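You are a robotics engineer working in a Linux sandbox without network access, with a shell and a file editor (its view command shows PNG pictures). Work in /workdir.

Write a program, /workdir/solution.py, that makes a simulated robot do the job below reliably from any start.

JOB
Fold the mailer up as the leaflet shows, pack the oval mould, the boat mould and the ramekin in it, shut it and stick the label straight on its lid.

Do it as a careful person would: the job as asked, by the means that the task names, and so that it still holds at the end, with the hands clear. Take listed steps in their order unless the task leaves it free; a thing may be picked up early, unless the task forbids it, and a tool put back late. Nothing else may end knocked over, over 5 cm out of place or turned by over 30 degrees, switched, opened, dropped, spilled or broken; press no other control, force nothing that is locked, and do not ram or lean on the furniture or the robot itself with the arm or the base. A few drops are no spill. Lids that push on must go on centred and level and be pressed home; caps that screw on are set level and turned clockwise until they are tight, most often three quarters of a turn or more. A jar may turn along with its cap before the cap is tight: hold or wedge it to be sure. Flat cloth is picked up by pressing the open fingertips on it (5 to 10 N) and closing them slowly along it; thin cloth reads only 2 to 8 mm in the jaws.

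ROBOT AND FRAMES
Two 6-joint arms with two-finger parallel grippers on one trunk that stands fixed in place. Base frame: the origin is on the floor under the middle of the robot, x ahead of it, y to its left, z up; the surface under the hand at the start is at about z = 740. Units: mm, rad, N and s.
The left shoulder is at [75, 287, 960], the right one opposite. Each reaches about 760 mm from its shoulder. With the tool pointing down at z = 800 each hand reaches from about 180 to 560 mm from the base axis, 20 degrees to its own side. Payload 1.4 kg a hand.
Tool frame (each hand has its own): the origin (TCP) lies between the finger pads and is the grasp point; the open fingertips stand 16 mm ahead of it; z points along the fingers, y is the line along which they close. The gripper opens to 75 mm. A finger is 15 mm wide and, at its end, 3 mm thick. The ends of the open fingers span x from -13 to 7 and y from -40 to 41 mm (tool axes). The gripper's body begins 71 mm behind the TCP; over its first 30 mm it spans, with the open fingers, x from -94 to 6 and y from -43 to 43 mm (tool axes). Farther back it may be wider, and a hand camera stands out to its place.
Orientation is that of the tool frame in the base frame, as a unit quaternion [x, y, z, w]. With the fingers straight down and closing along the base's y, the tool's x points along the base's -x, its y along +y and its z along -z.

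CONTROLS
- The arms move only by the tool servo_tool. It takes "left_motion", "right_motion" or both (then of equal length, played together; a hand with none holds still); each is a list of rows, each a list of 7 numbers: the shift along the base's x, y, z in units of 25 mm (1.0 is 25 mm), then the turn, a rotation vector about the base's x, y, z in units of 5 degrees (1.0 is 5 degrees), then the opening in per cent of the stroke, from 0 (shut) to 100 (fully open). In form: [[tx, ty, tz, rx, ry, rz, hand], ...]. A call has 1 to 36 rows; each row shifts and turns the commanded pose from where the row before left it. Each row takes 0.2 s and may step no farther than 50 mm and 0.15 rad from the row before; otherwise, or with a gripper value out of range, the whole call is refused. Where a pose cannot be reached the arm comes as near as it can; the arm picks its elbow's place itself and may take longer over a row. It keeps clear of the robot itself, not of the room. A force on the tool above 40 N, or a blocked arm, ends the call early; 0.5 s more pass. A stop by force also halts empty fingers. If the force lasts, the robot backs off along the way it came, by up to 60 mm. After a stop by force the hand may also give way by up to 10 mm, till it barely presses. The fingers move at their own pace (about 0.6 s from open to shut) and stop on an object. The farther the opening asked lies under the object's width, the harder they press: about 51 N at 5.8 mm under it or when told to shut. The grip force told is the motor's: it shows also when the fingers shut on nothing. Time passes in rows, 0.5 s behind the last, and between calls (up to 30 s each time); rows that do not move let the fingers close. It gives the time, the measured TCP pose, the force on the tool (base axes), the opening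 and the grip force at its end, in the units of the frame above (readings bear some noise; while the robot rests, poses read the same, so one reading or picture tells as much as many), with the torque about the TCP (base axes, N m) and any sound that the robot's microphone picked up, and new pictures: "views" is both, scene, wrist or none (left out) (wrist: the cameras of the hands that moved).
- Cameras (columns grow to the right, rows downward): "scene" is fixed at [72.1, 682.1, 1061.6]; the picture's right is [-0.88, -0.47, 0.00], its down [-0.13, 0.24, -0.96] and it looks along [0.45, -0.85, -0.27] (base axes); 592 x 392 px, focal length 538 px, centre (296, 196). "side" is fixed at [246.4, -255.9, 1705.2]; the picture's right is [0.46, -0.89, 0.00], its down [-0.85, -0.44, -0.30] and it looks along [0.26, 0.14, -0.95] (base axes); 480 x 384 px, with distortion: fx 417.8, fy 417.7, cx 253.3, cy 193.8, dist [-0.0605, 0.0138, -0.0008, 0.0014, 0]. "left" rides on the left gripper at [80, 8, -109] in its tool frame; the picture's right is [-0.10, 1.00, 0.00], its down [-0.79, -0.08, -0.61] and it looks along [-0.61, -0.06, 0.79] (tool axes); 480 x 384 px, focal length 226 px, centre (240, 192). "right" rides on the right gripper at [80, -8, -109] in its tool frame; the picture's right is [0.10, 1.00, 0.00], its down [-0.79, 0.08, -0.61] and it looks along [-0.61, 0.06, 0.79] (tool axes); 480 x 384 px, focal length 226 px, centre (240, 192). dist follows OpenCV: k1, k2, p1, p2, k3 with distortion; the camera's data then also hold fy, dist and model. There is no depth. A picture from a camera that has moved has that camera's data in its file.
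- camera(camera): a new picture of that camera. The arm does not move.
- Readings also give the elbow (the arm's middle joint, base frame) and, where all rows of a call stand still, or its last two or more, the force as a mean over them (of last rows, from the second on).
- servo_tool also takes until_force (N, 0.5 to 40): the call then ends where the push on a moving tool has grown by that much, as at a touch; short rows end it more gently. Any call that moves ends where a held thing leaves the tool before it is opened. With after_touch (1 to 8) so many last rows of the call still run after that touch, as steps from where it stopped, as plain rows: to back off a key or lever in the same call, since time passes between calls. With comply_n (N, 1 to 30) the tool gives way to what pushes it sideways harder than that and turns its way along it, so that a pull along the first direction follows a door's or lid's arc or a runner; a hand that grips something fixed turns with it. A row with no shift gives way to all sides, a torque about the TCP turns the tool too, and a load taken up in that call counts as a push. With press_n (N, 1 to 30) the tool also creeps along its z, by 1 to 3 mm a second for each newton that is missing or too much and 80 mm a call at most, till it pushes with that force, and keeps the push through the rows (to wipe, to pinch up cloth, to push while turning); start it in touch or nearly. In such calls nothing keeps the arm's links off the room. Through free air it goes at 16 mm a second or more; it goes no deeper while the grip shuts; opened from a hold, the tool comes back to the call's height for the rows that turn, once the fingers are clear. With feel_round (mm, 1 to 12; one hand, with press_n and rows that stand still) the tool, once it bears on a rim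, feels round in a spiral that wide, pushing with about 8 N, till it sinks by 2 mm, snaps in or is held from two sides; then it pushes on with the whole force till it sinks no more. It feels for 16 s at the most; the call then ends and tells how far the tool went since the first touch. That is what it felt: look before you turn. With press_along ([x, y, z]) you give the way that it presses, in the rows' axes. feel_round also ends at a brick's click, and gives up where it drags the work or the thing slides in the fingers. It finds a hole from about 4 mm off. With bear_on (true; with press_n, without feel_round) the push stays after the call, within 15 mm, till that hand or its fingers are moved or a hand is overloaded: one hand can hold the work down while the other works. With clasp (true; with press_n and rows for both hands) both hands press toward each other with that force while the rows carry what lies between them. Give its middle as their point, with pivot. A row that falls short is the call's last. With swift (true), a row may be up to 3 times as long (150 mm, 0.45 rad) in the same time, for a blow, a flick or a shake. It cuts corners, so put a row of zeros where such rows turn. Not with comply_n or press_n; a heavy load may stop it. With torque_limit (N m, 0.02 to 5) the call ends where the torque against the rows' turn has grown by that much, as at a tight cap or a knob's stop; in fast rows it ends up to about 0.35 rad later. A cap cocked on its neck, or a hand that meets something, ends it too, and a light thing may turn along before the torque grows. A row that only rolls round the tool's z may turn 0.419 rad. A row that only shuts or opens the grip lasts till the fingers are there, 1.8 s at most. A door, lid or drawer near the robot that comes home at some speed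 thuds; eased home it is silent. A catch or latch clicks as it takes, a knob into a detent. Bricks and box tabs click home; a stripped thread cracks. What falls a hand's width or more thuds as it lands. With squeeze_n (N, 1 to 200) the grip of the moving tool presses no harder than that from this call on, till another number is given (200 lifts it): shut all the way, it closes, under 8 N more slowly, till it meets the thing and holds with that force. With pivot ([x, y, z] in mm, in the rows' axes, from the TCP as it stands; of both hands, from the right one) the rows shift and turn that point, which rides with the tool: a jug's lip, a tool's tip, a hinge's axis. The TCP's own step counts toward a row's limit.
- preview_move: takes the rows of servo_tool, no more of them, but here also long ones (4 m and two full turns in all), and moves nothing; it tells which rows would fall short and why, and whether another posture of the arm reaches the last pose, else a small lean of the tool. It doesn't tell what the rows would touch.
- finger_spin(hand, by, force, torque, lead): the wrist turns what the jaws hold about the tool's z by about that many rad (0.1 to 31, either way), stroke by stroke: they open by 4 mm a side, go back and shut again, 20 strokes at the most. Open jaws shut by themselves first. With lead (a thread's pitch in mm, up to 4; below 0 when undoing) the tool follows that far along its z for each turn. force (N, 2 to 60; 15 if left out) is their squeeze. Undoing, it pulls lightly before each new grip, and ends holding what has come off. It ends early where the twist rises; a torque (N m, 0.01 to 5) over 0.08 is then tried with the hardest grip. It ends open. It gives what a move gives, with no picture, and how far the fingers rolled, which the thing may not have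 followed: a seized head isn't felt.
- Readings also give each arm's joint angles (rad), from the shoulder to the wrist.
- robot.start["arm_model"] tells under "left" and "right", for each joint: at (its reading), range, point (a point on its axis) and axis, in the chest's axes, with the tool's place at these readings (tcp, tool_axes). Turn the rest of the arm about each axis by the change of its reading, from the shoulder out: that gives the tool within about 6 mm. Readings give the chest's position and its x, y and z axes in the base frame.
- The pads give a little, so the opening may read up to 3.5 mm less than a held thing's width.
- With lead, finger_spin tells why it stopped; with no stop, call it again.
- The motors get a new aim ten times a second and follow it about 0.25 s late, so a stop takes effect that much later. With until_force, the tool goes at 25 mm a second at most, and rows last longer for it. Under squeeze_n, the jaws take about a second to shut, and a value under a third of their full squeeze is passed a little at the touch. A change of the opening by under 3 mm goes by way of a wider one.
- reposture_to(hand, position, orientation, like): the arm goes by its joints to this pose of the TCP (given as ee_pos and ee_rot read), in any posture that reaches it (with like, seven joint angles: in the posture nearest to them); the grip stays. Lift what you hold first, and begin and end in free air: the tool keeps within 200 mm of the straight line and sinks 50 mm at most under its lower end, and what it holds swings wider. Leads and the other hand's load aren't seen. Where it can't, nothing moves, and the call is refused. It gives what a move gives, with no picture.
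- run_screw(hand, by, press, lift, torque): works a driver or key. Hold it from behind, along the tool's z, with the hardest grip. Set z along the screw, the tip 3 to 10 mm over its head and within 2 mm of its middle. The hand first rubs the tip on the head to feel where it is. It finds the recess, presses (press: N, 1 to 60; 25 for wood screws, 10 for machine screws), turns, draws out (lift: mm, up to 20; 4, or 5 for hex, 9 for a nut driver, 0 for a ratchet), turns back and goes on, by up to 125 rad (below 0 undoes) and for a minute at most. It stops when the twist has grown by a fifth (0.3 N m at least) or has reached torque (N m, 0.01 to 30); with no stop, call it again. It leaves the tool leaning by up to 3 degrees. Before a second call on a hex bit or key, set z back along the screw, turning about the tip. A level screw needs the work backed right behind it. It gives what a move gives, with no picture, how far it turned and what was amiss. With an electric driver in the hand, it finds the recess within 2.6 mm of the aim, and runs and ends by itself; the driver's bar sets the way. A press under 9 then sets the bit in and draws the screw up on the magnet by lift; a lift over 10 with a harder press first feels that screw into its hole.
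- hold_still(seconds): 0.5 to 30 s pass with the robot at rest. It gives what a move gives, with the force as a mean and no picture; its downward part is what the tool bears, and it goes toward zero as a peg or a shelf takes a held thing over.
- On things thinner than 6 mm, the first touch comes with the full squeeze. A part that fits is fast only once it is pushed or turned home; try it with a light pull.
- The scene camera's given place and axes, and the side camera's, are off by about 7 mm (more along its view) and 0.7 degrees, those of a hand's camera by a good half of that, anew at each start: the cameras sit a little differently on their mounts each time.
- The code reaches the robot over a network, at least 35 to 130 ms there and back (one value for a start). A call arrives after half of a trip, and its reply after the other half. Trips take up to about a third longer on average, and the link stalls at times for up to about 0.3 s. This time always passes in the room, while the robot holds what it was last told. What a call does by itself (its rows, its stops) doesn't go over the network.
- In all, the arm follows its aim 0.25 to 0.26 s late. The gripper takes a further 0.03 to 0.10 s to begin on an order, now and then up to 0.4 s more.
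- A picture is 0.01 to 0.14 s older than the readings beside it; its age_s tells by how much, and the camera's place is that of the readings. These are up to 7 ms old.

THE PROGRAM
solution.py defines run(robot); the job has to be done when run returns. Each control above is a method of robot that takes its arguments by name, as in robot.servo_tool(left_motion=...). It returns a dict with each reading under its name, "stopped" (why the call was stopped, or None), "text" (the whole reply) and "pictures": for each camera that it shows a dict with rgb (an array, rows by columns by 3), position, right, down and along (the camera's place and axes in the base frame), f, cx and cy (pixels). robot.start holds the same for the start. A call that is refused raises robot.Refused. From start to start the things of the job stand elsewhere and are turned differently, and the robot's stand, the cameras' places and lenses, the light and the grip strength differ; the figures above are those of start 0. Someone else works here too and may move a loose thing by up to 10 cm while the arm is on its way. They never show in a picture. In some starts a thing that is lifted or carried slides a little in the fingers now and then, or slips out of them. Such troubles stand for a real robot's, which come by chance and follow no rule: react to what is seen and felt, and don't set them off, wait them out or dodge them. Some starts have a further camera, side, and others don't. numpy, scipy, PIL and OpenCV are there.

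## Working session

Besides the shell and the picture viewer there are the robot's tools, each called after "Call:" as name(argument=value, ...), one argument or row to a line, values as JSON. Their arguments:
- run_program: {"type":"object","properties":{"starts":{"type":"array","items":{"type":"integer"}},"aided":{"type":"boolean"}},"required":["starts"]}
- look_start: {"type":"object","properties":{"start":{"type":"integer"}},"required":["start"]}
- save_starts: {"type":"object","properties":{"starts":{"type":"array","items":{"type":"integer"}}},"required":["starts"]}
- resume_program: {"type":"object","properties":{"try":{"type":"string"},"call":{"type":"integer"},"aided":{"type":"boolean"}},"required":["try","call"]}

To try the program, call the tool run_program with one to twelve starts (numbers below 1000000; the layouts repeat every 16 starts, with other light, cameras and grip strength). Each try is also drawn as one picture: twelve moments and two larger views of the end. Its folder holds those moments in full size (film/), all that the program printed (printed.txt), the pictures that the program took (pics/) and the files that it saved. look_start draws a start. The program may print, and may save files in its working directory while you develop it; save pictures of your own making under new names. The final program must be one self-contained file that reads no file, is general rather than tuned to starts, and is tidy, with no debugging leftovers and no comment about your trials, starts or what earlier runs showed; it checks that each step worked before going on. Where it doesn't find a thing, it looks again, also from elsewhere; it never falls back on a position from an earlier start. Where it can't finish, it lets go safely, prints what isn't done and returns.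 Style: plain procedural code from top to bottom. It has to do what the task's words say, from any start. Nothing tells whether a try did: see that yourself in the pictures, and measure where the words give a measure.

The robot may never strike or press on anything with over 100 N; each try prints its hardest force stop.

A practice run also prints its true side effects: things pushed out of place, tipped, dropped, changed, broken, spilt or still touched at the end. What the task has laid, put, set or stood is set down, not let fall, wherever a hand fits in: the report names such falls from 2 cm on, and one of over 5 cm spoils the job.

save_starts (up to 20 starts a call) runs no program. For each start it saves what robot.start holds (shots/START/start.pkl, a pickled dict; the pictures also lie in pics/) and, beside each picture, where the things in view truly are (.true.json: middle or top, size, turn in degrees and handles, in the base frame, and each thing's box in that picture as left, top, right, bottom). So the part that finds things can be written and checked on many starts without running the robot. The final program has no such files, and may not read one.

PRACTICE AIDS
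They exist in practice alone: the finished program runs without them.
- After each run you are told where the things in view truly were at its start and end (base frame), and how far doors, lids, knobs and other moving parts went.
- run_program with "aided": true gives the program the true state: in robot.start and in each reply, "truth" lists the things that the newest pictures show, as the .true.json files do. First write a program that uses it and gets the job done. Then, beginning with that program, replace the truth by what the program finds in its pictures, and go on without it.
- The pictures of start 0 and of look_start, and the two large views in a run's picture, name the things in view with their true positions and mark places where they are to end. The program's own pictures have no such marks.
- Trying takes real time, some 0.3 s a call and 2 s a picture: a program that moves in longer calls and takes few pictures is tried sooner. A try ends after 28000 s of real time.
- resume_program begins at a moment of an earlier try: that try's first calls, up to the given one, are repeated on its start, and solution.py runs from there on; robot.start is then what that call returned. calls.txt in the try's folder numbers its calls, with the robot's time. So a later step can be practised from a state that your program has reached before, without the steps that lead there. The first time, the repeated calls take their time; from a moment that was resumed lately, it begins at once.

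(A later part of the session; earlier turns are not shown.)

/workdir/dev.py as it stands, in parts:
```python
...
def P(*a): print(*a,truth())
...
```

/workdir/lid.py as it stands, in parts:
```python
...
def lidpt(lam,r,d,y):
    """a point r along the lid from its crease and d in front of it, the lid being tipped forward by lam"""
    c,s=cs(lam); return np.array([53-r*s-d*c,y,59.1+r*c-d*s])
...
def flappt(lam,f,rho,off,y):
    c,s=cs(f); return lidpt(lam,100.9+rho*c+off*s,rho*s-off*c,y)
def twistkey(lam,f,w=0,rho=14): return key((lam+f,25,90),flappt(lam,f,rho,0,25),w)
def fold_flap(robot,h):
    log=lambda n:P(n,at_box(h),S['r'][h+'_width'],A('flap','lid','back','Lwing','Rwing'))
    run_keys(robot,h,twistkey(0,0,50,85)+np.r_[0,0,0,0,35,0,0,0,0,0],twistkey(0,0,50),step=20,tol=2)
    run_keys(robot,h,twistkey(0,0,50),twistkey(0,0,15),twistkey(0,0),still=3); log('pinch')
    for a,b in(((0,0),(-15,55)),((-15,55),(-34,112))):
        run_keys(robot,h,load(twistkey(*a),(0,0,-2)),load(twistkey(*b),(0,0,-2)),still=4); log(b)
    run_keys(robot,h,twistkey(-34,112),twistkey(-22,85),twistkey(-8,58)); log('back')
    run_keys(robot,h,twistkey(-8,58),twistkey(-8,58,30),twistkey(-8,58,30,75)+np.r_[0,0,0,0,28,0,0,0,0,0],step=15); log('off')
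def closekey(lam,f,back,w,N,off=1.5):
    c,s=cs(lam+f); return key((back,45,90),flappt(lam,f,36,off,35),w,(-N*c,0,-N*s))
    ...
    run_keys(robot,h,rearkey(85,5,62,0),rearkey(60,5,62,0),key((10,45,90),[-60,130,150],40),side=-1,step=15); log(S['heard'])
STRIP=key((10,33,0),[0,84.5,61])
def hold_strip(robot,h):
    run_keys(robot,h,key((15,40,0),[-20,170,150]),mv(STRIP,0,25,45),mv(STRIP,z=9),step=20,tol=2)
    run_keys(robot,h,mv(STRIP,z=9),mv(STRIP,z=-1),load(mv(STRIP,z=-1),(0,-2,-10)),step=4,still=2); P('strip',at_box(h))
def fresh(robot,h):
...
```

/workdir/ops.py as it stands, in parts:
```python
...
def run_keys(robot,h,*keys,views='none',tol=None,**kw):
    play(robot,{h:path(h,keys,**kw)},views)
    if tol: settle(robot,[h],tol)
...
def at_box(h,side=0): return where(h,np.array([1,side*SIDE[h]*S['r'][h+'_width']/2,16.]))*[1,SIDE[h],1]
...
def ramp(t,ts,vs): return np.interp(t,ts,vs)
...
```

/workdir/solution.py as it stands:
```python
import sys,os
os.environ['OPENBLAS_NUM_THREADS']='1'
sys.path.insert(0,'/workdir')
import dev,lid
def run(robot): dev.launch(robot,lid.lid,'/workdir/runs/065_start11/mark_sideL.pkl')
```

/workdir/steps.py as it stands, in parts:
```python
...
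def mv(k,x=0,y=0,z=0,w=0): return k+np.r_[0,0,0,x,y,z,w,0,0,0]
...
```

```bash
cd /workdir; cat kin.py vis.py cal.py dev.py; cat mk.sh o.sh
```

```text
import numpy as np
from scipy.spatial.transform import Rotation as Rot
SIDE={'left':1,'right':-1}
LO=np.array([-2.583,-1.535,0.035,-1.535,0.035,-2.059]); HI=np.array([3.019,2.059,3.054,1.535,3.106,2.059])
Q0=np.array([0,0,np.pi/2,0,np.pi/2,0])
def rotv(v):
    a=np.sqrt(v[0]*v[0]+v[1]*v[1]+v[2]*v[2])
    if a<1e-12: return np.eye(3)
    x,y,z=v[0]/a,v[1]/a,v[2]/a; K=np.array([[0,-z,y],[z,0,-x],[-y,x,0]])
    return np.eye(3)+np.sin(a)*K+(1-np.cos(a))*K@K
def logr(R): return Rot.from_matrix(R).as_rotvec()
def pose(R,p):
    T=np.eye(4);T[:3,:3]=R;T[:3,3]=p;return T
def inv(T): return pose(T[:3,:3].T,-T[:3,:3].T@T[:3,3])
def fk(h,q):
    s=SIDE[h]
    P=np.array([[60,0,919.],[80,0,960],[80,0,1224],[325,0,1284],[399,0,1284],[434.3,0,1284]])+[0,300*s,0]
    A=np.array([[0,0,-s],[0,1,0],[0,1,0],[0,1,0],[0,0,s],[-s,0,0.]])
    R=np.eye(3);t=np.zeros(3);Pw=[];Aw=[]
    for j in range(6):
        Pw.append(R@P[j]+t);Aw.append(R@A[j])
        r=rotv(A[j]*(q[j]-Q0[j])); t=t+R@(P[j]-r@P[j]); R=R@r
    T=pose(R@np.array([[0,0,1],[0,1,0],[-1,0,0.]]),R@np.array([565.3,300*s,1240])+t)
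    return T,np.array(Pw),np.array(Aw)
def jac(T,P,A): return np.vstack([np.cross(A,T[:3,3]-P).T,A.T])
def ik(h,Tg,q=None,n=60):
    q=np.array([0.5,0.5,1.2,1.0,1.57,0.]) if q is None else np.array(q,float)
    W=np.array([1,1,1,200,200,200.])
    for i in range(n):
        T,P,A=fk(h,q); e=np.r_[Tg[:3,3]-T[:3,3],logr(Tg[:3,:3]@T[:3,:3].T)]*W
        if np.abs(e).max()<0.02: break
        J=jac(T,P,A)*W[:,None]
        d=np.linalg.solve(J.T@J+100*np.eye(6),J.T@e); d*=min(1,0.4/np.abs(d).max())
        q=np.clip(q+d,LO,HI)
    return q,np.linalg.norm(e)
def six(r,h): return np.delete(np.array(r[h+'_joint angles']),2)
def readpose(r,h): return pose(Rot.from_quat(r[h+'_ee_rot']).as_matrix(),r[h+'_ee_pos'])
def campose(c): return pose(np.column_stack([c['right'],c['down'],c['along']]),c['position'])
import numpy as np, cv2
from kin import *
from scipy.ndimage import map_coordinates
THICK=3.0
def _half():
    wing=[(111+44*t-21.8*t*(1-t),77+48*t+21.8*t*(1-t)) for t in np.linspace(0,1,6)]
    return dict(
     outer=('base',88.2,[(-53,88.2),(-53,146.3),(-48.9,146.3),(48.9,146.3),(53,146.3),(53,88.2)],(2,5)),
     top=('outer',146.3,[(-48.9,146.3),(-48.9,153.1),(48.9,153.1),(48.9,146.3)],(1,3)),
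     inner=('top',153.1,[(-48.7,153.1),(-45.8,209),(45.8,209),(48.7,153.1)],(3,)),
     fear=('front',84.8,[(-106.7,84.8),(-105.4,106.5),(-91.2,131.4),(-58,131.4),(-54.5,127),(-54,84.8)],(5,)),
     bear=('back',84.8,[(54,84.8),(54.5,127),(58,131.4),(91.2,131.4),(105.4,106.5),(106.7,84.8)],(5,)),
     wing=('lid',77,wing+[(184.8,125),(201.3,77)],(7,)))
def build():
    corner=[(237.2+22.8*np.sin(t),49.3+22.8*np.cos(t)) for t in np.linspace(0,np.pi/2,5)]
    notch=[(-108.5+12*np.cos(t),12*np.sin(t)) for t in np.linspace(-np.pi/2,np.pi/2,7)]
    P={'base':(None,None,None,[(-51.5,-88.2),(-51.5,88.2),(51.5,88.2),(51.5,-88.2)],(0,1,2,3)),
       'front':('base',(-51.5,0),(0,1,0),[(-51.5,84.8),(-51.5,-84.8),(-108.5,-84.8),*notch,(-108.5,84.8)],(0,1,10)),
       'back':('base',(51.5,0),(0,-1,0),[(51.5,-84.8),(51.5,84.8),(109.1,84.8),(109.1,-84.8)],(0,1,2,3)),
       'lid':('back',(109.1,0),(0,-1,0),[(109.1,-77),(109.1,77),(210,77),(210,-77)],(0,1,2,3)),
       'flap':('lid',(210,0),(0,-1,0),[(210,-72.1),(210,72.1),*corner,*[(x,-y) for x,y in corner[::-1]]],(0,))}
    for tag,s in (('L',1),('R',-1)):
        for n,(par,y,poly,creases) in _half().items():
            P[n+tag]=(par+tag if par in('outer','top') else par,(0,s*y),(s,0,0),[(a,s*b) for a,b in poly],creases)
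    return P
PANELS=build(); NAMES=list(PANELS); IDX={n:i for i,n in enumerate(NAMES)}
POLY=[np.array(PANELS[n][3],float) for n in NAMES]
def frames(ang):
    F=[]
    for n,(par,pt,ax,_,_) in PANELS.items():
        if par is None: F.append(np.eye(4)); continue
        R=rotv(np.array(ax)*np.radians(ang.get(n,0.))); c=np.array([*pt,THICK/2])
        F.append(F[IDX[par]]@pose(R,c-R@c))
    return np.array(F)
def samples(gap=5.0):
    out=[]
    def add(i,poly,creases,sign):
        poly=np.array(poly,float); nxt=np.roll(poly,-1,0); area=np.sum(poly[:,0]*nxt[:,1]-poly[:,1]*nxt[:,0])
        for k,(a,b) in enumerate(zip(poly,nxt)):
            L=np.linalg.norm(b-a); n=max(1,int(L/gap)); d=(b-a)/L; nrm=np.array([d[1],-d[0]])*np.sign(area)*sign
            for t in (np.arange(n)+1)/(n+1): out.append([i,*(a+(b-a)*t),*nrm,k in creases])
    for i,n in enumerate(NAMES): add(i,POLY[i],PANELS[n][4],1)
    for s in (1,-1): add(0,[(-10.6,78.8*s),(10.6,78.8*s),(10.6,83.3*s),(-10.6,83.3*s)],(),-1)
    return np.array(out)
SAMP=samples()
MASKS=[]
for poly in POLY:
    m=np.zeros((800,800),np.uint8); cv2.fillPoly(m,[np.int32(np.round((poly+400)*16))],1,shift=4); MASKS.append(m)
MASKS=np.array(MASKS)
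FOC,CEN=225.7,np.array([239.5,191.5])
def proj(C,P):
    Q=(P-C[:3,3])@C[:3,:3]; return Q[...,:2]/np.maximum(Q[...,2:],1)*FOC+CEN
def rays(C,u): return np.c_[(u-CEN)/FOC,np.ones(len(u))]@C[:3,:3].T
def cast(F,o,d):
    """distance along rays d from o to each panel's mid-plane (inf where it misses)"""
    out=np.full((len(F),len(d)),np.inf)
    for i,T in enumerate(F):
        oo=(o-T[:3,3])@T[:3,:3]; dd=d@T[:3,:3]; t=(THICK/2-oo[2])/np.where(np.abs(dd[:,2])<1e-9,1e-9,dd[:,2])
        p=np.clip(np.round(oo[:2]+dd[:,:2]*t[:,None])+400,0,799).astype(int)
        out[i]=np.where((t>0)&(MASKS[i,p[:,1],p[:,0]]>0),t,np.inf)
    return out
def hand_hulls(w):
    f=np.array([[6,0,17],[6,3,17],[-6,0,17],[-6,3,17],[6,26,-62],[6,0,-62],[-70,0,-62],[-70,22,-62],[-50,12,-33]],float)+[0,w/2,0]
    box=lambda x0,x1,y,z0,z1: np.array([[x,b,z] for x in (x0,x1) for b in(-y,y) for z in (z0,z1)],float)
    return [f,f*[1,-1,1],box(-94,6,max(46,w/2+26),-68,-56),box(-94,6,48,-100,-62),box(-76,-12,32,-230,-100)]
def draw_hulls(mask,C,hulls,val=1):
    for H in hulls:
        Q=(H-C[:3,3])@C[:3,:3]
        near=Q[:,2]<8
        if near.all(): continue
        if near.any():
            a=Q[~near][:,None];b=Q[near][None]; t=(a[...,2]-8)/(a[...,2]-b[...,2]); Q=np.r_[Q[~near],(a+(b-a)*t[...,None]).reshape(-1,3)]
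        u=np.clip(Q[:,:2]/Q[:,2:]*FOC+CEN,-3e4,3e4)
        cv2.fillConvexPoly(mask,cv2.convexHull(np.int32(u)),val)
def edge_points(F,C):
    """model edge samples that show against something that is not card"""
    i=SAMP[:,0].astype(int); T=F[i]; o=C[:3,3]
    up=np.einsum('ij,ij->i',o-T[:,:3,3],T[:,:3,2])>THICK/2
    loc=np.c_[SAMP[:,1:3],up*THICK]; P=np.einsum('ijk,ik->ij',T[:,:3,:3],loc)+T[:,:3,3]
    N=np.einsum('ijk,ik->ij',T[:,:3,:2],SAMP[:,3:5]); u=proj(C,P); t=proj(C,P+np.cross(T[:,:3,2],N))-u
    t/=np.linalg.norm(t,axis=1)[:,None]+1e-9; n=np.c_[-t[:,1],t[:,0]]; across=((proj(C,P+N)-u)*n).sum(1); n*=np.sign(across)[:,None]
    depth=(P-o)@C[:3,2]
    hit=cast(F,o,rays(C,u)); hit[i,np.arange(len(i))]=np.inf
    seen=(hit.min(0)>depth-8)&(depth>15)&(np.abs(across)*depth/FOC>0.12)
    behind=cast(F,o,rays(C,u+n*(1.5+2.5*FOC/np.maximum(depth,15))[:,None])).min(0)
    slot=np.arange(len(i))>=len(i)-10
    return i,loc,u,n,seen,np.isfinite(behind)&~slot,depth
def find_edges(f,u,n,reach):
    s=np.arange(-reach-1.5,reach+1.51,0.5); Q=u[:,None]+n[:,None]*s[None,:,None]
    V=map_coordinates(f,[Q[...,1],Q[...,0]],order=1,mode='nearest'); G=V[:,:-4]-V[:,4:]; k=G.argmax(1); g=G.max(1)
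    w=np.maximum(G-0.6*g[:,None],0)*(np.abs(np.arange(G.shape[1])-k[:,None])<4)
    return (w*s[2:-2]).sum(1)/(w.sum(1)+1e-9),g
def cardness(rgb):
    a=cv2.GaussianBlur(rgb.astype(np.float32),(0,0),0.7); return a[...,0]-0.7*a[...,1]
def rob(r,c): return np.sign(r)*c*np.sqrt(np.log1p((r/c)**2))
def solve(f,x,n=3,eps=1e-3):
    for _ in range(n):
        r=f(x); J=np.array([(f(x+eps*e)-r)/eps for e in np.eye(len(x))]).T
        x=x-np.linalg.solve(J.T@J+1e-9*np.eye(len(x)),J.T@r)
    return x
from core import *
from vis import *
MOUNT={'left':pose(rotv([-0.496,-0.5479,1.6017]),[80.12,7.89,-108.47]),'right':pose(rotv([-0.5337,-0.4839,1.4153]),[79.84,-7.92,-109.5])}
FINGER=np.array([[5,26.6,-61],[5,21.3,-42],[5,12.2,-22],[5,6,-3],[5.5,2.9,16],[5.5,0.1,16],[-3.5,-0.2,16],[-10.7,-1.1,5],[-45.8,1.2,-33]])
FLAT=frames({})
def nudge(T,x): return T@pose(rotv(np.radians(x[:3])),x[3:6])
def planar(x,y,a): return pose(rotv([0,0,np.radians(a)]),[x,y,TABLE])
def heading(B): return np.degrees(np.arctan2(B[1,0],B[0,0]))
def arm_hulls(h):
    T,P,A=fk(h,joints(h)); cube=np.array([[a,b,c] for a in(-1,1) for b in(-1,1) for c in(-1,1)],float)
    out=[at(T,H) for H in hand_hulls(S['r'][h+'_width'])]+[at(T,np.r_[cube*16+[88,0,-118],cube*6+[-20,0,-118]])]
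    return out+[np.r_[P[2]+cube*38,P[3]+cube*38],np.r_[P[3]+cube*35,P[4]+cube*35,P[4]*1.9-P[5]*0.9+cube*30]]
def view_of(h,pic):
    M=S[h].get('mount',MOUNT[h]); C=true_pose(h)@M
    own=np.zeros((384,480),np.uint8); draw_hulls(own,M,hand_hulls(S['r'][h+'_width']))
    mask=cv2.dilate(own,np.ones((9,9) if 'mount' in S[h] else (25,25))); mask[:4]=mask[-4:]=1; mask[:,:4]=mask[:,-4:]=1
    other=np.zeros_like(own); draw_hulls(other,C,arm_hulls(OTHER[h])); mask|=cv2.dilate(other,np.ones((9,9)))
    return dict(h=h,rgb=pic['rgb'],f=cardness(pic['rgb']),mask=mask,q=S[h]['q']+sag(h,S[h]['q']),C=C,width=S['r'][h+'_width'])
def look(robot,h):
    r=robot.camera(camera=h); return view_of(h,r['pictures'][h])
def colours(rgb):
    a=cv2.GaussianBlur(rgb.astype(np.float32),(0,0),0.8)+3
    grey=np.median(a[345:380,170:310].reshape(-1,3),0); a=a*(grey.mean()/grey*[0.98,0.98,1.04])**0.7
    total=a.sum(2); rg=(a[...,0]-a[...,1])/total; gb=(a[...,1]-a[...,2])/total
    return (rg>0.04)&(gb>0.035)&(gb<rg*2.2)&(total>70),(rg<-0.04)&(gb>0)
def fit_mount(h,views):
    t=np.concatenate([k+(np.arange(n)+1)/(n+1) for k,n in enumerate([4,4,4,5,3,3,3,5])]); k=t.astype(int)
    D=FINGER[k+1]-FINGER[k]; P=FINGER[k]+D*(t-k)[:,None]+[0,37.45,0]
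    P=np.r_[P,P*[1,-1,1]]; D=np.r_[D,-D*[1,-1,1]]; M=MOUNT[h]
    d=proj(M,P+D*0.01)-proj(M,P); n=np.c_[-d[:,1],d[:,0]]/np.linalg.norm(d,axis=1)[:,None]
    fs=[cv2.GaussianBlur(v['rgb'].astype(np.float32),(0,0),0.6)@np.float32([0.7,1,-0.7]) for v in views if v['width']>73]
    g=np.arange(-11,11.1,1.); ts=np.stack(np.meshgrid(g,g,g[::2]),-1).reshape(-1,3)
    Q=((P-M[:3,3])@M[:3,:3])[None]-ts[:,None]; U=Q[...,:2]/Q[...,2:]*FOC+CEN; score=0
    for f in fs:
        f=np.log(np.maximum(cv2.GaussianBlur(f,(0,0),0.8),0)+10); s=lambda U:map_coordinates(f,[U[...,1],U[...,0]],order=1)
        score=score+np.clip(s(U+2*n)-s(U-2*n),0,0.5).sum(1)
    x=np.r_[0,0,0,ts[score.argmax()]]
    for reach in (4,3,2,2,2):
        u=proj(nudge(M,x),P); found=[find_edges(-f,u,n,reach) for f in fs]
        off=np.array([o for o,_ in found]); w=np.array([g>12 for _,g in found])/np.sqrt(1+(off/(reach/4))**2)/np.sqrt(len(fs))
        x=solve(lambda x:np.r_[((((proj(nudge(M,x),P)-u)*n).sum(1)-off)*w).ravel(),x*[2,2,2,.2,.2,.2]],x,1)
    return nudge(M,x)
def blank_distance():
    m=MASKS.max(0); m=cv2.morphologyEx(m,cv2.MORPH_CLOSE,np.ones((5,5)))
    return cv2.distanceTransform(1-m,cv2.DIST_L2,5)-cv2.distanceTransform(m,cv2.DIST_L2,5)
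BLANK=blank_distance()
def blank_gap(p): return map_coordinates(BLANK,[p[...,1]+400,p[...,0]+400],order=1,mode='nearest')
def on_plane(C,u,z):
    d=rays(C,u); return C[:3,3]+d*((z-C[2,3])/np.minimum(d[:,2],-0.05))[:,None]
def card_contour(v):
    """pixels where the largest patch of card borders on the green table, and pixels within that patch"""
    card,green=colours(v['rgb']); card=cv2.morphologyEx(np.uint8(card&(v['mask']==0)),cv2.MORPH_OPEN,np.ones((5,5)))
    n,lab,stats,_=cv2.connectedComponentsWithStats(card)
    if n<2 or stats[1:,4].max()<1500: return None
    card=np.uint8(np.isin(lab,1+np.flatnonzero(stats[1:,4]>0.15*stats[1:,4].max())))
    edge=(card>cv2.erode(card,np.ones((3,3))))&(cv2.dilate(np.uint8(green),np.ones((7,7)))>0)&(cv2.dilate(v['mask'],np.ones((5,5)))==0)
    pick=lambda m,n:np.argwhere(m)[:,::-1][::max(1,int(m.sum())//n)].astype(float)
    return pick(edge,150),pick(card>0,60)
def find_blank(v):
    """the flat blank's pose, searched for over the whole table"""
    found=card_contour(v)
    if found is None or len(found[0])<40: return None
    edge,inside=found; E=on_plane(v['C'],edge,TABLE+THICK)[:,:2]; I=on_plane(v['C'],inside,TABLE+THICK)[:,:2]
    g=np.stack(np.meshgrid(np.arange(200,600,12.),np.arange(-300,230,12.)),-1).reshape(-1,1,2); best=[]
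    for a in np.arange(-60,61,6.):
        R=planar(0,0,a)[:2,:2]; cost=np.minimum(np.abs(blank_gap((E[::2]-g)@R)),25).mean(1)+np.clip(blank_gap((I-g)@R),0,25).mean(1)
        best.append((cost.min(),*g[cost.argmin(),0],a))
    fits=[rough_fit(v,planar(*b[1:]),edge) for b in sorted(best)[:4]]
    cost,C=min(fits,key=lambda f:f[0])
    return C if cost<1.5 else None
def rough_fit(v,B,edge,scales=(12,8,6,4,3,2,2)):
    C=inv(B)@v['C']; x=np.zeros(6)
    def gaps(x):
        Cx=nudge(C,x); P=on_plane(Cx,edge,THICK); return blank_gap(P)*FOC/np.linalg.norm(P-Cx[:3,3],axis=1)
    for c in scales:
        for _ in range(2):
            w=1/np.sqrt(1+(gaps(x)/c)**2); x=solve(lambda x:np.r_[gaps(x)*w,x*np.repeat([0.5,0.06],3)*c],x,1,0.05)
    return np.median(np.abs(gaps(x))),nudge(C,x)
def match_edges(v,F,C,reach):
    i,loc,u,n,seen,oncard,_=edge_points(F,C); k=np.clip(np.int32(u),0,[479,383])
    ok=np.flatnonzero(seen&~oncard&(v['mask'][k[:,1],k[:,0]]==0))
    off,g=find_edges(v['f'],u[ok],n[ok],reach); good=g>6; k=ok[good]
    return i[k],loc[k],u[k]+n[k]*off[good,None],n[k],len(ok)
def edge_gaps(F,C,m):
    T=F[m[0]]; return ((proj(C,np.einsum('ijk,ik->ij',T[:,:3,:3],m[1])+T[:,:3,3])-m[2])*m[3]).sum(1)
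def fine_fit(v,C):
    for reach in (5,4,3,2,2):
        m=match_edges(v,FLAT,C,reach); w=1/np.sqrt(1+(edge_gaps(FLAT,C,m)/(reach/4))**2)
        C=nudge(C,solve(lambda x:np.r_[edge_gaps(FLAT,nudge(C,x),m)*w,x*0.1],np.zeros(6),1))
    good=np.abs(edge_gaps(FLAT,C,m))<0.8
    return C,tuple(a[good] for a in m[:4]),good.sum()/max(m[4],1)
def fit_arms(views,B):
    """joint offsets, camera leans and the blank's pose that explain all views together"""
    def unpack(x): return {h:(np.radians(x[3+12*k:9+12*k]),nudge(S[h]['mount'],x[9+12*k:15+12*k])) for k,h in enumerate(HANDS)},planar(*x[:3])
    def cost(x,pixels):
        arms,B=unpack(x); out=[]
        for v in views:
            off,M=arms[v['h']]; T=fk(v['h'],v['q']+off)[0]; C=inv(B)@T@M
            if pixels: out.append(edge_gaps(FLAT,C,v['match'])*3/np.sqrt(len(v['match'][0])))
            out.append(np.r_[at(inv(C),[0,0,0])-at(inv(v['seen']),[0,0,0]),logr(C[:3,:3].T@v['seen'][:3,:3])*150]*(0.15 if pixels else 0.5))
            out.append((T[:3,3]-fk(v['h'],v['q'])[0][:3,3])/25)
        return np.concatenate(out+[x[3:]/np.tile([2,4,4,5,3,4,.3,.3,.3,.6,.6,.6],2)])
    x=np.r_[B[0,3],B[1,3],heading(B),np.zeros(24)]
    x=solve(lambda x:cost(x,True),solve(lambda x:cost(x,False),x,3),2)
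    arms,B=unpack(x)
    for v in views: v['rms']=np.sqrt(np.mean(edge_gaps(FLAT,inv(B)@fk(v['h'],v['q']+arms[v['h']][0])[0]@arms[v['h']][1],v['match'])**2))
    return arms,B
def gaze(h,az,tilt,roll,target,dist):
    """tool pose whose camera has the target in the free part of its picture"""
    T=tool(az,tilt,roll,[0,0,0]); C=T@MOUNT[h]; d=C[:3,:3]@[0,-0.36,0.93]
    return shifted(T,np.array(target)-d*dist-C[:3,3])
def rest(h): return tool(-20*SIDE[h],15,0,[330,230*SIDE[h],930])
def measure_blank(v,B=None):
    C=None
    if B is not None:
        found=card_contour(v)
        if found is not None and len(found[0])>30:
            cost,C=rough_fit(v,B,found[0]); C=C if cost<1.5 else None
    C=find_blank(v) if C is None else C
    if C is None: return False
    v['seen'],v['match'],share=fine_fit(v,C); v['share']=share
    return share>0.45 and len(v['match'][0])>50
def flatten(B): return planar(B[0,3],B[1,3],heading(B))
def calibrate(robot):
    views=[]; every=[]; B=None
    for y in (150,60,240):
        play(robot,{h:track(h,[tool(-15*SIDE[h],12,0,[350,SIDE[h]*max(y,120)+(y<100)*-70,960])],grip=75,step=40,still=2) for h in HANDS})
        for h in HANDS:
            v=look(robot,h); every.append(v)
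            if measure_blank(v): views.append(v)
        if views: break
    if not views: return False
    for h in HANDS: S[h]['mount']=fit_mount(h,[v for v in every if v['h']==h])
    arms,B=fit_arms(views,flatten(views[0]['C']@inv(views[0]['seen'])))
    for h in HANDS: S[h]['off']=arms[h][0]; S[h]['aim']=true_pose(h)
    for h in HANDS:
        s=SIDE[h]; az=np.degrees(np.arctan2(B[1,3]-300*s,B[0,3]-60)); o=OTHER[h]
        for k,(da,tilt,roll,y,dist) in enumerate([(0,30,0,30,260),(-25,40,-65,60,230),(-20,20,20,70,240),(25,25,50,0,250)]):
            T=gaze(h,az+da*s,tilt,roll*s,at(B,[20,y*s,0]),dist)
            T=shifted(T,[0,0,max(0,TABLE+75-at(T,TIP)[2])])
            if ik(h,T,joints(h))[1]>3: print('skip',h,k); continue
            tracks={h:track(h,[T],step=40,rstep=0.13,still=2)}
            if k==0: tracks[o]=track(o,[shifted(rest(o),[0,-60*s+B[1,3]/2,0])],step=40,rstep=0.13)
            play(robot,tracks); v=look(robot,h); every.append(v)
            if measure_blank(v,B): views.append(v)
    for h in HANDS: S[h]['mount']=fit_mount(h,[v for v in every if v['h']==h])
    arms,B=fit_arms(views,B)
    for h in HANDS: S[h]['off'],S[h]['mount']=arms[h]; S[h]['aim']=true_pose(h)
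    S['box']=B
    print('cal',len(every),[(v['h'][0],len(v['match'][0]),round(float(v['share']),2),round(float(v['rms']),1)) for v in views],B[:2,3].round(1),round(heading(B),1),*[np.degrees(S[h]['off']).round(1) for h in HANDS])
    return True
import sys,pickle,os,builtins,time,traceback
import numpy as np, devlog, core
np.set_printoptions(precision=1,suppress=True,linewidth=200)
R=[None]; SEEN={}
def short(n): return n[7:].replace('left ','L').replace('right ','R').replace('front ear','fear').replace('back ear','bear').replace(' wall','').replace('wall ','').replace('lid wing','wing').replace('tuck ','')
def truth():
    t=R[0].last.get('truth') or []
    return ' '.join(f"{short(a['name'])}={a['now']:.0f}" for a in sorted(t,key=lambda a:short(a['name'])) if 'now' in a and abs(SEEN.get(a['name'],0)-a['now'])>1.5 and not SEEN.update({a['name']:a['now']}))+' '+' '.join(f"@{a['centre']} {a['yaw']+90:.0f} t{a['tilt']}" for a in t if a['name']=='mailer')
def P(*a): print(*a,truth())
def mark(name):
    pickle.dump((R[0].n,core.S),open(f'mark_{name}.pkl','wb')); print('MARK',name)
def launch(robot,fn,resume=None):
    robot=devlog.Proxy(robot); R[0]=robot; f=open('out.txt','w'); t0=time.time()
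    builtins.print=lambda *a,**k:(f.write(' '.join(map(str,(robot.n,)+a))+'\n'),f.flush())
    for m in list(sys.modules.values()):
        if getattr(m,'__file__','') and str(m.__file__).startswith('/workdir/') and hasattr(m,'mark'): m.mark=mark; m.note=P
    if resume:
        robot.n,s=pickle.load(open(resume,'rb')); core.S.update(s)
    else: core.begin(robot.start)
    try: fn(robot)
    except Exception: print(traceback.format_exc())
    mark('end'); print('END real',round(time.time()-t0),'cpu',round(time.process_time()),'sim',robot.last.get('time_s'))
#!/bin/bash
# usage: mk.sh module func [run mark]   -> writes stub; prints call number for resume
RES=None
if [ -n "$3" ]; then RES="'/workdir/runs/$3/mark_$4.pkl'"; python3 -c "import pickle;print('resume call',pickle.load(open($RES,'rb'))[0])"; fi
cat > /workdir/solution.py <<EE
import sys,os
os.environ['OPENBLAS_NUM_THREADS']='1'
sys.path.insert(0,'/workdir')
import dev,$1
def run(robot): dev.launch(robot,$1.$2,$RES)
EE
#!/bin/bash
# print out.txt of the newest run(s)
n=${1:-$(ls /workdir/runs | tail -1 | cut -c1-3)}
for d in /workdir/runs/${n}_*; do echo "== $(basename $d)"; tail -n ${2:-60} $d/out.txt | cut -c1-260; done
```

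```bash
cd /workdir; cat viz.py; ./o.sh 071 100 | grep -v creep | cut -c1-190
```

```text
"""dev only: renderer and clearance checks"""
from cal import *
from scipy.spatial import ConvexHull,cKDTree
CUBE=np.array([[a,b,c] for a in(-1,1) for b in(-1,1) for c in(-1,1)],float)
def cyl(a,b,r):
    a=np.array(a,float);b=np.array(b,float);d=(b-a)/np.linalg.norm(b-a);u=np.cross(d,[0.3,0.5,0.81]);u/=np.linalg.norm(u);v=np.cross(d,u)
    c=np.array([np.cos(t)*u+np.sin(t)*v for t in np.arange(10)*np.pi/5])*r
    return np.r_[a+c,b+c]
def boxp(x0,x1,y0,y1,z0,z1): return np.array([[x,y,z] for x in(x0,x1) for y in(y0,y1) for z in(z0,z1)],float)
SEC=[(16,-3.5,5.5,3),(-3,-18,5,6),(-22,-35.5,5,12.2),(-42,-62,5,21.3),(-52,-94,5,24),(-61,-94,5,26.6)]
def hand_parts(w,s=1):
    out={}
    for sg,n in((1,'f+'),(-1,'f-')):
        for k,(a,b) in enumerate(zip(SEC,SEC[1:])):
            out[n+str(k)]=np.array([[x,sg*(w/2+y),z] for z,x0,x1,t in(a,b) for x,y in((x0,0),(x1,0),(x1,t),(x0,t*0.5))],float)
    out['body']=boxp(-94,6,-46,46,-101,-61); out['wrist']=cyl([-44,0,-101],[-44,0,-195],30)
    out['cam']=CUBE*15+[88,8*s,-118]; out['stalk']=cyl([-20,0,-118],[80,8*s,-118],5)
    return out
def arm_parts(h,T,w,q=None):
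    if q is None: q,e=ik(h,T)
    _,P,A=fk(h,q); out={k:at(T,v) for k,v in hand_parts(w,SIDE[h]).items()}
    out['j5']=cyl(P[4]-A[4]*30,P[4]+A[4]*62,32); out['l4']=cyl(P[3],P[4]+A[4]*45,28); out['j4']=cyl(P[3]-A[3]*38,P[3]+A[3]*38,32)
    out['fore']=cyl(P[2]+(P[3]-P[2])*0.1,P[3],34); out['upper']=cyl(P[1],P[2],38)
    return out
def card_parts(B,ang):
    F=frames(ang); return {n:at(B@F[i],np.r_[np.c_[POLY[i],np.zeros(len(POLY[i]))],np.c_[POLY[i],np.full(len(POLY[i]),3.)]]) for i,n in enumerate(NAMES)}
def cloud(V,gap=3.0):
    H=ConvexHull(V,qhull_options='QJ'); out=[]
    for a,b,c in V[H.simplices]:
        n=int(max(np.linalg.norm(b-a),np.linalg.norm(c-a),np.linalg.norm(c-b))/gap)+1; i,j=np.triu_indices(n+1); u=i/n; v=(j-i)/n
        out.append(a+np.outer(u,b-a)+np.outer(v,c-a))
    return np.concatenate(out)
def gap(U,V):
    """distance between two convex point sets (negative: overlap), by separating directions"""
    v=U.mean(0)-V.mean(0); best=-1e9
    for i in range(60):
        n=np.linalg.norm(v)
        if n<1e-3: break
        w=U[(U@v).argmin()]-V[(V@v).argmax()]; best=max(best,w@v/n)
        if n-best<0.2: return best
        d=w-v; v=v+d*np.clip(-(v@d)/(d@d+1e-12),0,1)
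    if best>0: return best
    E=np.r_[ConvexHull(U,qhull_options='QJ').equations[:,:3],-ConvexHull(V,qhull_options='QJ').equations[:,:3],DIRS]
    return max(best,((V@E.T).min(0)-(U@E.T).max(0)).max())
DIRS=np.random.default_rng(0).normal(size=(400,3)); DIRS/=np.linalg.norm(DIRS,axis=1)[:,None]
def gaps(A_,B_,lim=12):
    out={}
    for a,U in A_.items():
        for b,V in B_.items():
            if np.any(U.min(0)-V.max(0)>lim) or np.any(V.min(0)-U.max(0)>lim): continue
            g=gap(U,V); k=(a[:2] if a[0]=='f' and a[1] in '+-' else a,b[:2] if b[0]=='f' and b[1] in '+-' else b)
            if g<lim: out[k]=min(out.get(k,99),g)
    return ' '.join(f'{a}/{b}={g:.0f}' for (a,b),g in sorted(out.items(),key=lambda x:x[1]))
def render(groups,target,az,el,scale=1.0,size=(400,330)):
    W,H=size; d=-np.array([np.cos(np.radians(el))*np.cos(np.radians(az)),np.cos(np.radians(el))*np.sin(np.radians(az)),np.sin(np.radians(el))])
    r=np.array([-np.sin(np.radians(az)),np.cos(np.radians(az)),0]); R=np.column_stack([r,np.cross(d,r),d])
    img=np.full((H,W,3),235,np.uint8); Z=np.full((H,W),1e9); ID=np.zeros((H,W),int); k=0
    for parts,col in groups:
        for n,V in parts.items():
            k+=n[-1] not in '1234' or n[0]!='f'; Q=(V-target)@R*scale+[W/2,H/2,0]; hull=ConvexHull(Q,qhull_options='QJ')
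            for s,e in zip(hull.simplices,hull.equations):
                if e[2]>-0.02: continue
                m=np.zeros((H,W),np.uint8); cv2.fillConvexPoly(m,np.int32(np.round(Q[s,:2])),1); y,x=np.nonzero(m)
                z=np.clip(-(e[0]*x+e[1]*y+e[3])/e[2],Q[s,2].min(),Q[s,2].max()); ok=z<Z[y,x]; y,x=y[ok],x[ok]; Z[y,x]=z[ok]; ID[y,x]=k
                img[y,x]=np.clip(np.array(col)*(0.65+0.45*(e[:3]@[-0.35,-0.55,-0.75])),0,255)
    img[1:,1:][(ID[1:,1:]!=ID[:-1,1:])|(ID[1:,1:]!=ID[1:,:-1])]//=2
    return img
def scene(B,ang,hands,edge=None,views=((180,20),(-90,10),(180,89)),scale=0.8,label='',only=None,size=(400,330)):
    edge=B[0,3]-90 if edge is None else edge
    g=[({'t':boxp(edge,900,-600,600,715,740)},(110,150,100)),(card_parts(B,ang),(110,170,220))]
    for h,(T,w,*q) in hands.items():
        p=arm_parts(h,T,w,*q); g.append(({k:v for k,v in p.items() if k not in('upper','fore')},(230,170,150) if h=='left' else (150,150,230)))
    im=np.hstack([render(g,B[:3,3]+[10,0,80],a,e,scale,size) for a,e in views]); cv2.putText(im,label,(4,14),0,0.45,(0,0,0),1)
    return im
def check(B,ang,hands,lim=10):
    p={h:arm_parts(h,*v) for h,v in hands.items()}; out=[]
    for h,v in hands.items():
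        q,e=ik(h,v[0]); m=np.degrees(np.minimum(q-LO,HI-q))
        out.append(f"{h[0]}: q={np.degrees(q).round().astype(int)}"+(f' UNREACH {e:.0f}' if e>1 else '')+' '+gaps(p[h],card_parts(B,ang),lim)+' '+gaps({k:v for k,v in p[h].items() if k[0]!='f' or k=='fore'},{'table':boxp(200,900,-600,600,715,740),'stand':boxp(-100,130,-450,450,850,920)},20))
    if len(p)==2: out.append('LR: '+gaps(p['left'],p['right'],30))
    return ' | '.join(out)
def sym(**k):
    out={}
    for n,v in k.items():
        if n in IDX: out[n]=v
        else: out[n+'L']=out[n+'R']=v
    return out
def sweep(B,h,items,side=0,other=None,lim=5,edge=200):
    """items: (label,key,angles)"""
    import ops
    S['box']=B; q=None
    for lab,k,ang in items:
        T,w,_=ops.kpose(h,k,side); q,e=ik(h,T,q); p=arm_parts(h,T,w,q); p.pop('upper')
        s=f"{lab}: "+(f'UNREACH {e:.0f} q={np.degrees(q).round()} ' if e>1 else '')+gaps(p,card_parts(B,ang),lim)+' '+gaps({k:v for k,v in p.items() if k[0]!='f' or k=='fore'},{'table':boxp(edge,900,-600,600,715,740),'stand':boxp(-100,130,-450,450,850,920)},15)
        if other is not None:
            To,wo,_=ops.kpose(OTHER[h],other); s+=' LR '+gaps(p,arm_parts(OTHER[h],To,wo),25)
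        print(s)
== 071_start11
162 top [ 52.6  41.  143.4] 2.3 front~90.8 back~? lid=5.2 Lbear=89 Lfear=89 Linner=84 Louter=90 Ltop=95 Rtop=94 lid=5 @[403.0, 16.0, 742.0] 2 t0
165 at [ 77.9 108.1 107.7] Rbear=89 @[403.0, 16.0, 742.0] 2 t0
174 flat 5.9 [ 53.3  46.3 108.7] Lwing=172 lid=3 @[403.0, 14.0, 741.0] 2 t0
175 off front~90.8 back=89.2 lid=2.0 Lwing=92 back=89 @[401.0, 14.0, 742.0] 3 t0
179 top [ 51.1  42.7 144.1] 2.3 front~90.8 back=89.2 lid=2.3 Rinner=85 @[402.0, 14.0, 742.0] 3 t0
185 at [ 76.4 108.5 107. ] Router=90 @[403.0, 14.0, 741.0] 3 t0
194 flat 6.2 [ 53.6  45.5 107.1] Rwing=172 @[404.0, 15.0, 742.0] 2 t0
195 off front~90.8 back~89.5 lid=1.7 Rwing=92 lid=2 @[402.0, 14.0, 741.0] 2 t0
196 MARK wings
203 strip [-0.7 83.7 60. ] front=91 @[401.0, 15.0, 741.0] 4 t0
203 UNREACH right 12 [467. -23. 929.]
209 pinch [ 51.6  24.8 174.6] 2.1 flap=-0.1 lid=-0.1 back~89.7 Lwing=92.1 Rwing=92.3 lid=-0 @[401.0, 15.0, 741.0] 4 t0
210 (-15, 55) [ 61.2  24.4 171.9] 2.1 flap=46.7 lid=-3.4 back~89.7 Lwing=92.1 Rwing=92.3 flap=47 lid=-3 @[402.0, 15.0, 741.0] 4 t0
211 (-34, 112) [ 91.4  21.1 148.5] 2.1 flap=107.2 lid=-23.7 back~89.7 Lwing=92.1 Rwing=92.3 flap=107 lid=-24 @[405.0, 14.0, 741.0] 6 t0
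212 back [ 54.5  26.2 170.9] 2.1 flap=55.2 lid=-0.2 back~89.7 Lwing=92.1 Rwing=92.3 flap=55 lid=-0 @[403.0, 13.0, 741.0] 5 t0
213 off [ 11.6  48.7 222.1] 29.9 flap=56.3 lid=-5.7 back=85.0 Lwing=92.1 Rwing~92.3 back=85 lid=-6 @[403.0, 13.0, 741.0] 5 t0
213 MARK flap
217 at [107.3  33.6 192.7] [ 47.7  33.8 192.5] 59.6 flap=56.3 lid=-5.6 back~85.0 Lwing=92.1 Rwing=92.3 [ 0.1 81.  60.3]  @[403.0, 13.0, 741.0] 5 t0
218 close [100.   34.9 180.8] [ 40.4  34.7 180.9] 59.6 flap=64.0 lid=-0.6 back~85.0 Lwing=92.1 Rwing=92.3 [ 0.1 81.  60.3] flap=64 lid=-1 @[403.0, 13.0, 741.0] 5 t0
219 close [ 78.1  35.5 167.5] [ 23.6  35.4 167.7] 54.5 flap=73.3 lid=8.8 back~85.0 Lwing=92.1 Rwing=92.3 [ 0.1 81.  60.3] flap=73 lid=9 @[403.0, 13.0, 741.0] 5 t0
220 close [ 63.6  34.5 161.7] [ 15.   34.3 159.9] 48.6 flap=76.5 lid=14.1 back~85.0 Lwing=92.1 Rwing=92.3 [-0.  80.8 60.4] flap=76 lid=14 @[403.0, 13.0, 741.0] 5 t0
221 close [ 63.1  30.4 160.5] [ 21.   29.8 155.6] 42.3 flap=57.1 lid=17.9 back~85.0 Lwing=92.1 Rwing=92.3 [ 0.4 80.7 60.5] flap=57 lid=18 @[403.0, 13.0, 741.0] 5 t0
222 close [ 62.7  30.5 177.3] [ 26.4  28.2 159.7] 40.4 flap=57.0 lid=13.8 back~85.0 Lwing=92.1 Rwing=92.3 [ 0.4 80.7 60.5] lid=14 @[403.0, 13.0, 741.0] 5 t0
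223 close [ 54.9  31.1 190.1] [ 26.7  27.2 161.1] 40.6 flap=61.3 lid=12.6 back~85.0 Lwing=92.1 Rwing=92.3 [ 0.4 80.7 60.5] flap=61 @[403.0, 13.0, 741.0] 5 t0
224 close [ 49.7  32.1 194.9] [ 28.6  26.5 161.1] 40.2 flap=77.5 lid=10.6 back~85.0 Lwing=92.1 Rwing=92.3 [ 0.4 80.7 60.5] flap=78 lid=11 @[403.0, 13.0, 741.0] 5 t0
225 close [ 36.4  33.3 193.2] [ 19.7  26.9 157.4] 40.1 flap=80.3 lid=15.7 back~85.0 Lwing=92.1 Rwing=92.3 [ 0.4 80.7 60.5] flap=80 lid=16 @[403.0, 13.0, 741.0] 5 t0
226 STOP stopped in row 9 (right hand): the force on the tool passed its limit 
226 close [ 43.8  20.5 135.5] [  0.5  18.5 117.3] 47.0 flap=56.0 lid=46.6 back~85.0 Lwing=92.1 Rwing=92.2 [ 0.5 79.3 61.3] flap=56 lid=47 @[403.0, 13.0, 741.0] 5 t0
227 close [ 1.9 32.  85. ] [-56.9  31.5  74.7] 59.7 flap~56.0 lid=82.4 back=91.3 Lwing=92.1 Rwing=92.2 [ 0.1 78.3 62.7] back=91 lid=82 @[376.0, 3.0, 747.0] -7 t12
228 close [-4.2 33.5 76.8] [-65.1  33.2  66.9] 61.7 flap~56.0 lid=86.1 back=91.3 Lwing=92.0 Rwing=92.2 [ 0.1 78.3 62.7] lid=86 @[366.0, 0.0, 745.0] -6 t13
229 [] [ -6.7 127.2 182.3] [-45.  126.9 172.1] 39.7 flap~56.0 lid=48.3 back=91.3 Lwing=92.0 Rwing=92.1 [ 0.3 78.5 62.5] lid=48 @[362.0, 3.0, 741.0] -6 t0
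230 MARK shut
233 front~91.2 back~91.3 lid=48.3 flap=47 @[362.0, 3.0, 741.0] -6 t0
233 MARK end
233 END real 174 cpu 5 sim None
```

```bash
cd /workdir; grep -n -A14 "def roofkey" lid_070.py; ./o.sh 070 100 | grep -v creep | cut -c1-190 | tail -32
```

```text
49:def roofkey(lam):
50-    c,s=cs(lam); n=ramp(lam,[0,40,70,92],[0.3,1.5,2,8]); N=ramp(lam,[66,72],[3.3,0])
51-    return key((ramp(lam,[2,20,68,73,80,92],[-19,0,46,25,10,5]),45,90),lidpt(lam,69,-1.5,40),ramp(lam,[68,73,80,90],[35,38,50,60]),(N*s-n*c,0,-N*c-n*s))
52-def shut(robot,h):
53-    o=OTHER[h]; log=lambda n:P(n,at_box(h,1),at_box(h,-1),S['r'][h+'_width'],A('flap','lid','back','Lwing','Rwing'),S['heard'])
54-    sync(); log('start'); press(robot,o,(10,45,0),[0,85.5],10,z=61); P('strip',at_box(o)); sync(); S['heard']=[]
55-    for a,b in((4,20),(20,36),(36,52),(52,60),(60,68),(68,73),(73,80),(80,92)):
56-        run_keys(robot,h,*[roofkey(t) for t in np.linspace(a,b,4)],side=1); log(b)
57-    run_keys(robot,h,roofkey(92),side=1,still=15); log('home')
58-    for t in(88,84,78,70): run_keys(robot,h,free(roofkey(92))+np.r_[0,0,0,lidpt(t,69,-3,40)-roofkey(92)[3:6],0,0,0,0],side=1,still=3); log(t)
59-    run_keys(robot,h,key((10,45,90),[-30,120,150],40))
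60-def fresh(robot,h):
61-    r=robot.hold_still(seconds=0.5); p=np.array(r[h+'_ee_pos'])+[0,0,15]
62-    take(robot.reposture_to(hand=h,position=list(p),orientation=list(r[h+'_ee_rot']),like=list(r[h+'_joint angles'])))
63-    S[h].update(Tc=pose(readpose(r,h)[:3,:3],p),aim=true_pose(h),way=np.zeros(6))
== 070_start11
162 lid [ 55.4  46.6 130.5] 2.1 front~90.8 back~? lid=4.9 Lbear=89 Lfear=89 Linner=84 Louter=90 Ltop=95 Rtop=94 lid=5 @[407.0, 17.0, 742.0] 2 t0
165 at [ 77.6 108.2 107.6] Rbear=89 @[406.0, 17.0, 742.0] 2 t0
174 flat 5.8 [ 52.9  47.4 108.6] Lwing=172 lid=3 @[406.0, 15.0, 742.0] 2 t0
181 at [ 76.8 109.  109.6]  @[409.0, 13.0, 741.0] 5 t0
191 flat 7.8 [ 54.3  46.2 111.7] Rwing=172 @[407.0, 15.0, 742.0] 5 t0
192 off front~90.8 back=88.9 lid=1.4 Rwing=93 @[405.0, 13.0, 742.0] 4 t0
192 MARK wings
195 at [ 77.   37.8 194.6] front~90.8 back=88.9 lid=1.4  @[405.0, 13.0, 741.0] 5 t0
207 STOP stopped in row 5 (right hand): the held thing left the tool; the comma
208 let go front~90.8 back=89.0 lid=6.2 Lwing=114 flap=116 lid=6 @[405.0, 9.0, 741.0] 7 t0
208 MARK flap
208 start [ 48.6  34.5 129.7] [ 15.1  31.5 141.7] 35.7 flap=116.1 lid=6.2 back=89.0 Lwing=114.5 Rwing=93.1 ['click']  @[405.0, 9.0, 741.0] 7 t0
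213 strip [-0.5 84.4 59.6]  @[406.0, 9.0, 741.0] 7 t0
214 STOP stopped in row 4 (right hand): the held thing left the tool; the comma
215 20 [ 26.2  31.7 128.7] [ -9.   31.7 130. ] 35.2 flap=115.8 lid=21.6 back~89.0 Lwing=103.5 Rwing=93.0 [] Lwing=104 lid=22 @[406.0, 9.0, 741.0] 7 t0
216 36 [  8.3  33.  119.1] [-26.1  32.9 111.3] 35.3 flap=115.8 lid=38.2 back~89.0 Lwing=103.5 Rwing=93.0 [] lid=38 @[406.0, 9.0, 741.0] 7 t0
217 52 [ 5.1 42.9 99.4] [-25.3  42.1  81.6] 35.2 flap=113.3 lid=59.6 back~89.0 Lwing=103.4 Rwing=93.0 [] flap=113 lid=60 @[423.0, 0.0, 741.0] 10 t0
218 STOP stopped in row 5 (right hand): the held thing left the tool; the comma
219 60 [-6.3 45.6 87.9] [-33.7  45.3  66.9] 34.5 flap=103.9 lid=71.3 back~89.0 Lwing=103.3 Rwing=93.0 [] flap=104 front=91 lid=71 @[424.0, -5.0, 741.0] 9 t0
220 68 [-3.5 40.4 90.1] [-26.6  39.7  64.9] 34.2 flap=104.6 lid=69.8 back~89.0 Lwing=103.3 Rwing=93.0 []  @[431.0, 0.0, 741.0] 10 t0
221 73 [-20.5  39.1  69.2] [-55.7  39.6  54.3] 38.2 flap=92.5 lid=87.0 back~89.0 Lwing=103.3 Rwing=93.0 [] flap=92 front=89 lid=87 @[428.0, 0.0, 741.0] 9 t0
222 80 [-26.7  42.3  60. ] [-76.7  42.5  54.1] 50.3 flap=88.1 lid=91.4 back~89.0 Lwing=103.3 Rwing~93.0 [] flap=88 lid=91 @[430.0, 1.0, 741.0] 9 t0
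223 92 [-16.5  40.   58.5] [-75.4  40.   54.3] 59.1 flap=80.7 lid=98.0 back~89.0 Lwing=103.3 Rwing~93.0 [] flap=81 lid=98 @[434.0, 3.0, 741.0] 10 t0
224 home [-16.6  39.7  58.6] [-75.6  39.7  54.4] 59.1 flap=80.7 lid=98.0 back~89.0 Lwing=103.3 Rwing~93.0 []  @[434.0, 3.0, 741.0] 10 t0
225 88 [-13.8  38.7  64.7] [-73.2  38.7  59.7] 59.6 flap=80.8 lid=97.9 back~89.0 Lwing=103.3 Rwing~93.0 []  @[434.0, 3.0, 741.0] 10 t0
226 84 [-12.3  37.8  71.2] [-71.6  37.9  65. ] 59.6 flap=80.8 lid=97.9 back~89.0 Lwing=103.3 Rwing~93.0 []  @[434.0, 3.0, 741.0] 10 t0
227 78 [-15.2  40.   74.8] [-74.5  40.   69.5] 59.6 flap=80.8 lid=97.9 back~89.0 Lwing=103.3 Rwing~93.0 []  @[434.0, 3.0, 741.0] 10 t0
228 70 [-10.6  39.1  84.8] [-70.   39.1  79.7] 59.6 flap=80.8 lid=97.9 back~89.0 Lwing=103.3 Rwing~93.0 []  @[434.0, 3.0, 741.0] 10 t0
232 front=88.6 back~89.0 lid=97.9  @[434.0, 3.0, 741.0] 10 t0
232 MARK end
232 END real 174 cpu 4 sim None
```

```bash
cd /workdir; python3 - <<'E'
s=open('lid.py').read()
a=s.index('def closekey'); b=s.index('STRIP=key')
s=s[:a]+'''def closekey(lam,f,back,w,N,n=0,off=1.5):
    c,s=cs(lam+f); cl,sl=cs(lam); return key((back,45,90),flappt(lam,f,37,off,35)+[ramp(lam,[0,30],[3,0]),0,0],w,(-N*c-n*cl,0,-N*s-n*sl))
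def rearkey(lam,back,w,N):
    k=key((back,45,90),lidpt(lam,66,-1.5,35),w,(0,0,-N)); return mv(k,-w*cs(back)[0],0,-w*cs(back)[1])
def shut(robot,h):
    log=lambda n:P(n,at_box(h,1),at_box(h,-1),S['r'][h+'_width'],A('flap','lid','back','Lwing','Rwing'),at_box(OTHER[h]))
    k=closekey(-6,58,0,60,0,0,12); S['heard']=[]
    run_keys(robot,h,mv(k,-15,15,35),k,side=-1,step=15,tol=2); log('at')
    keys=[k,closekey(-3,60,0,60,0.3),closekey(7,67,0,58,0.6),closekey(15,79,0,53,1.2),closekey(22,94,2,46,2),closekey(28,108,8,40,2.6),closekey(36,118,16,36,2.9,0.5),closekey(50,119,30,36,2.8,1.2),closekey(60,119,39,36,2.8,1.5),closekey(67,115,45,37,2.5,1.5),rearkey(73,22,42,2),rearkey(82,8,55,3),rearkey(93,5,60,8)]
    for a,b in zip(keys,keys[1:]): run_keys(robot,h,a,b,side=-1,step=6); log('close')
    run_keys(robot,h,rearkey(85,5,62,0),rearkey(60,5,62,0),key((10,45,90),[-60,130,150],40),side=-1,step=15); log(S['heard'])
'''+s[b:]
s=s.replace("(0,-2,-10)","(0,-0.7,-10)").replace("((-15,55),(-34,112))","((-15,55),(-38,118))").replace("twistkey(-34,112),twistkey(-22,85),twistkey(-8,58))","twistkey(-38,118),twistkey(-24,88),twistkey(-8,61))").replace("twistkey(-8,58),twistkey(-8,58,30),twistkey(-8,58,30,75)","twistkey(-8,61),twistkey(-8,61,30),twistkey(-8,61,30,75)").replace("twistkey(0,0,50,85)","twistkey(0,0,50,70)")
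open('lid.py','w').write(s)
E
./mk.sh lid lid 065_start11 sideL
```

```text
resume call 152
```

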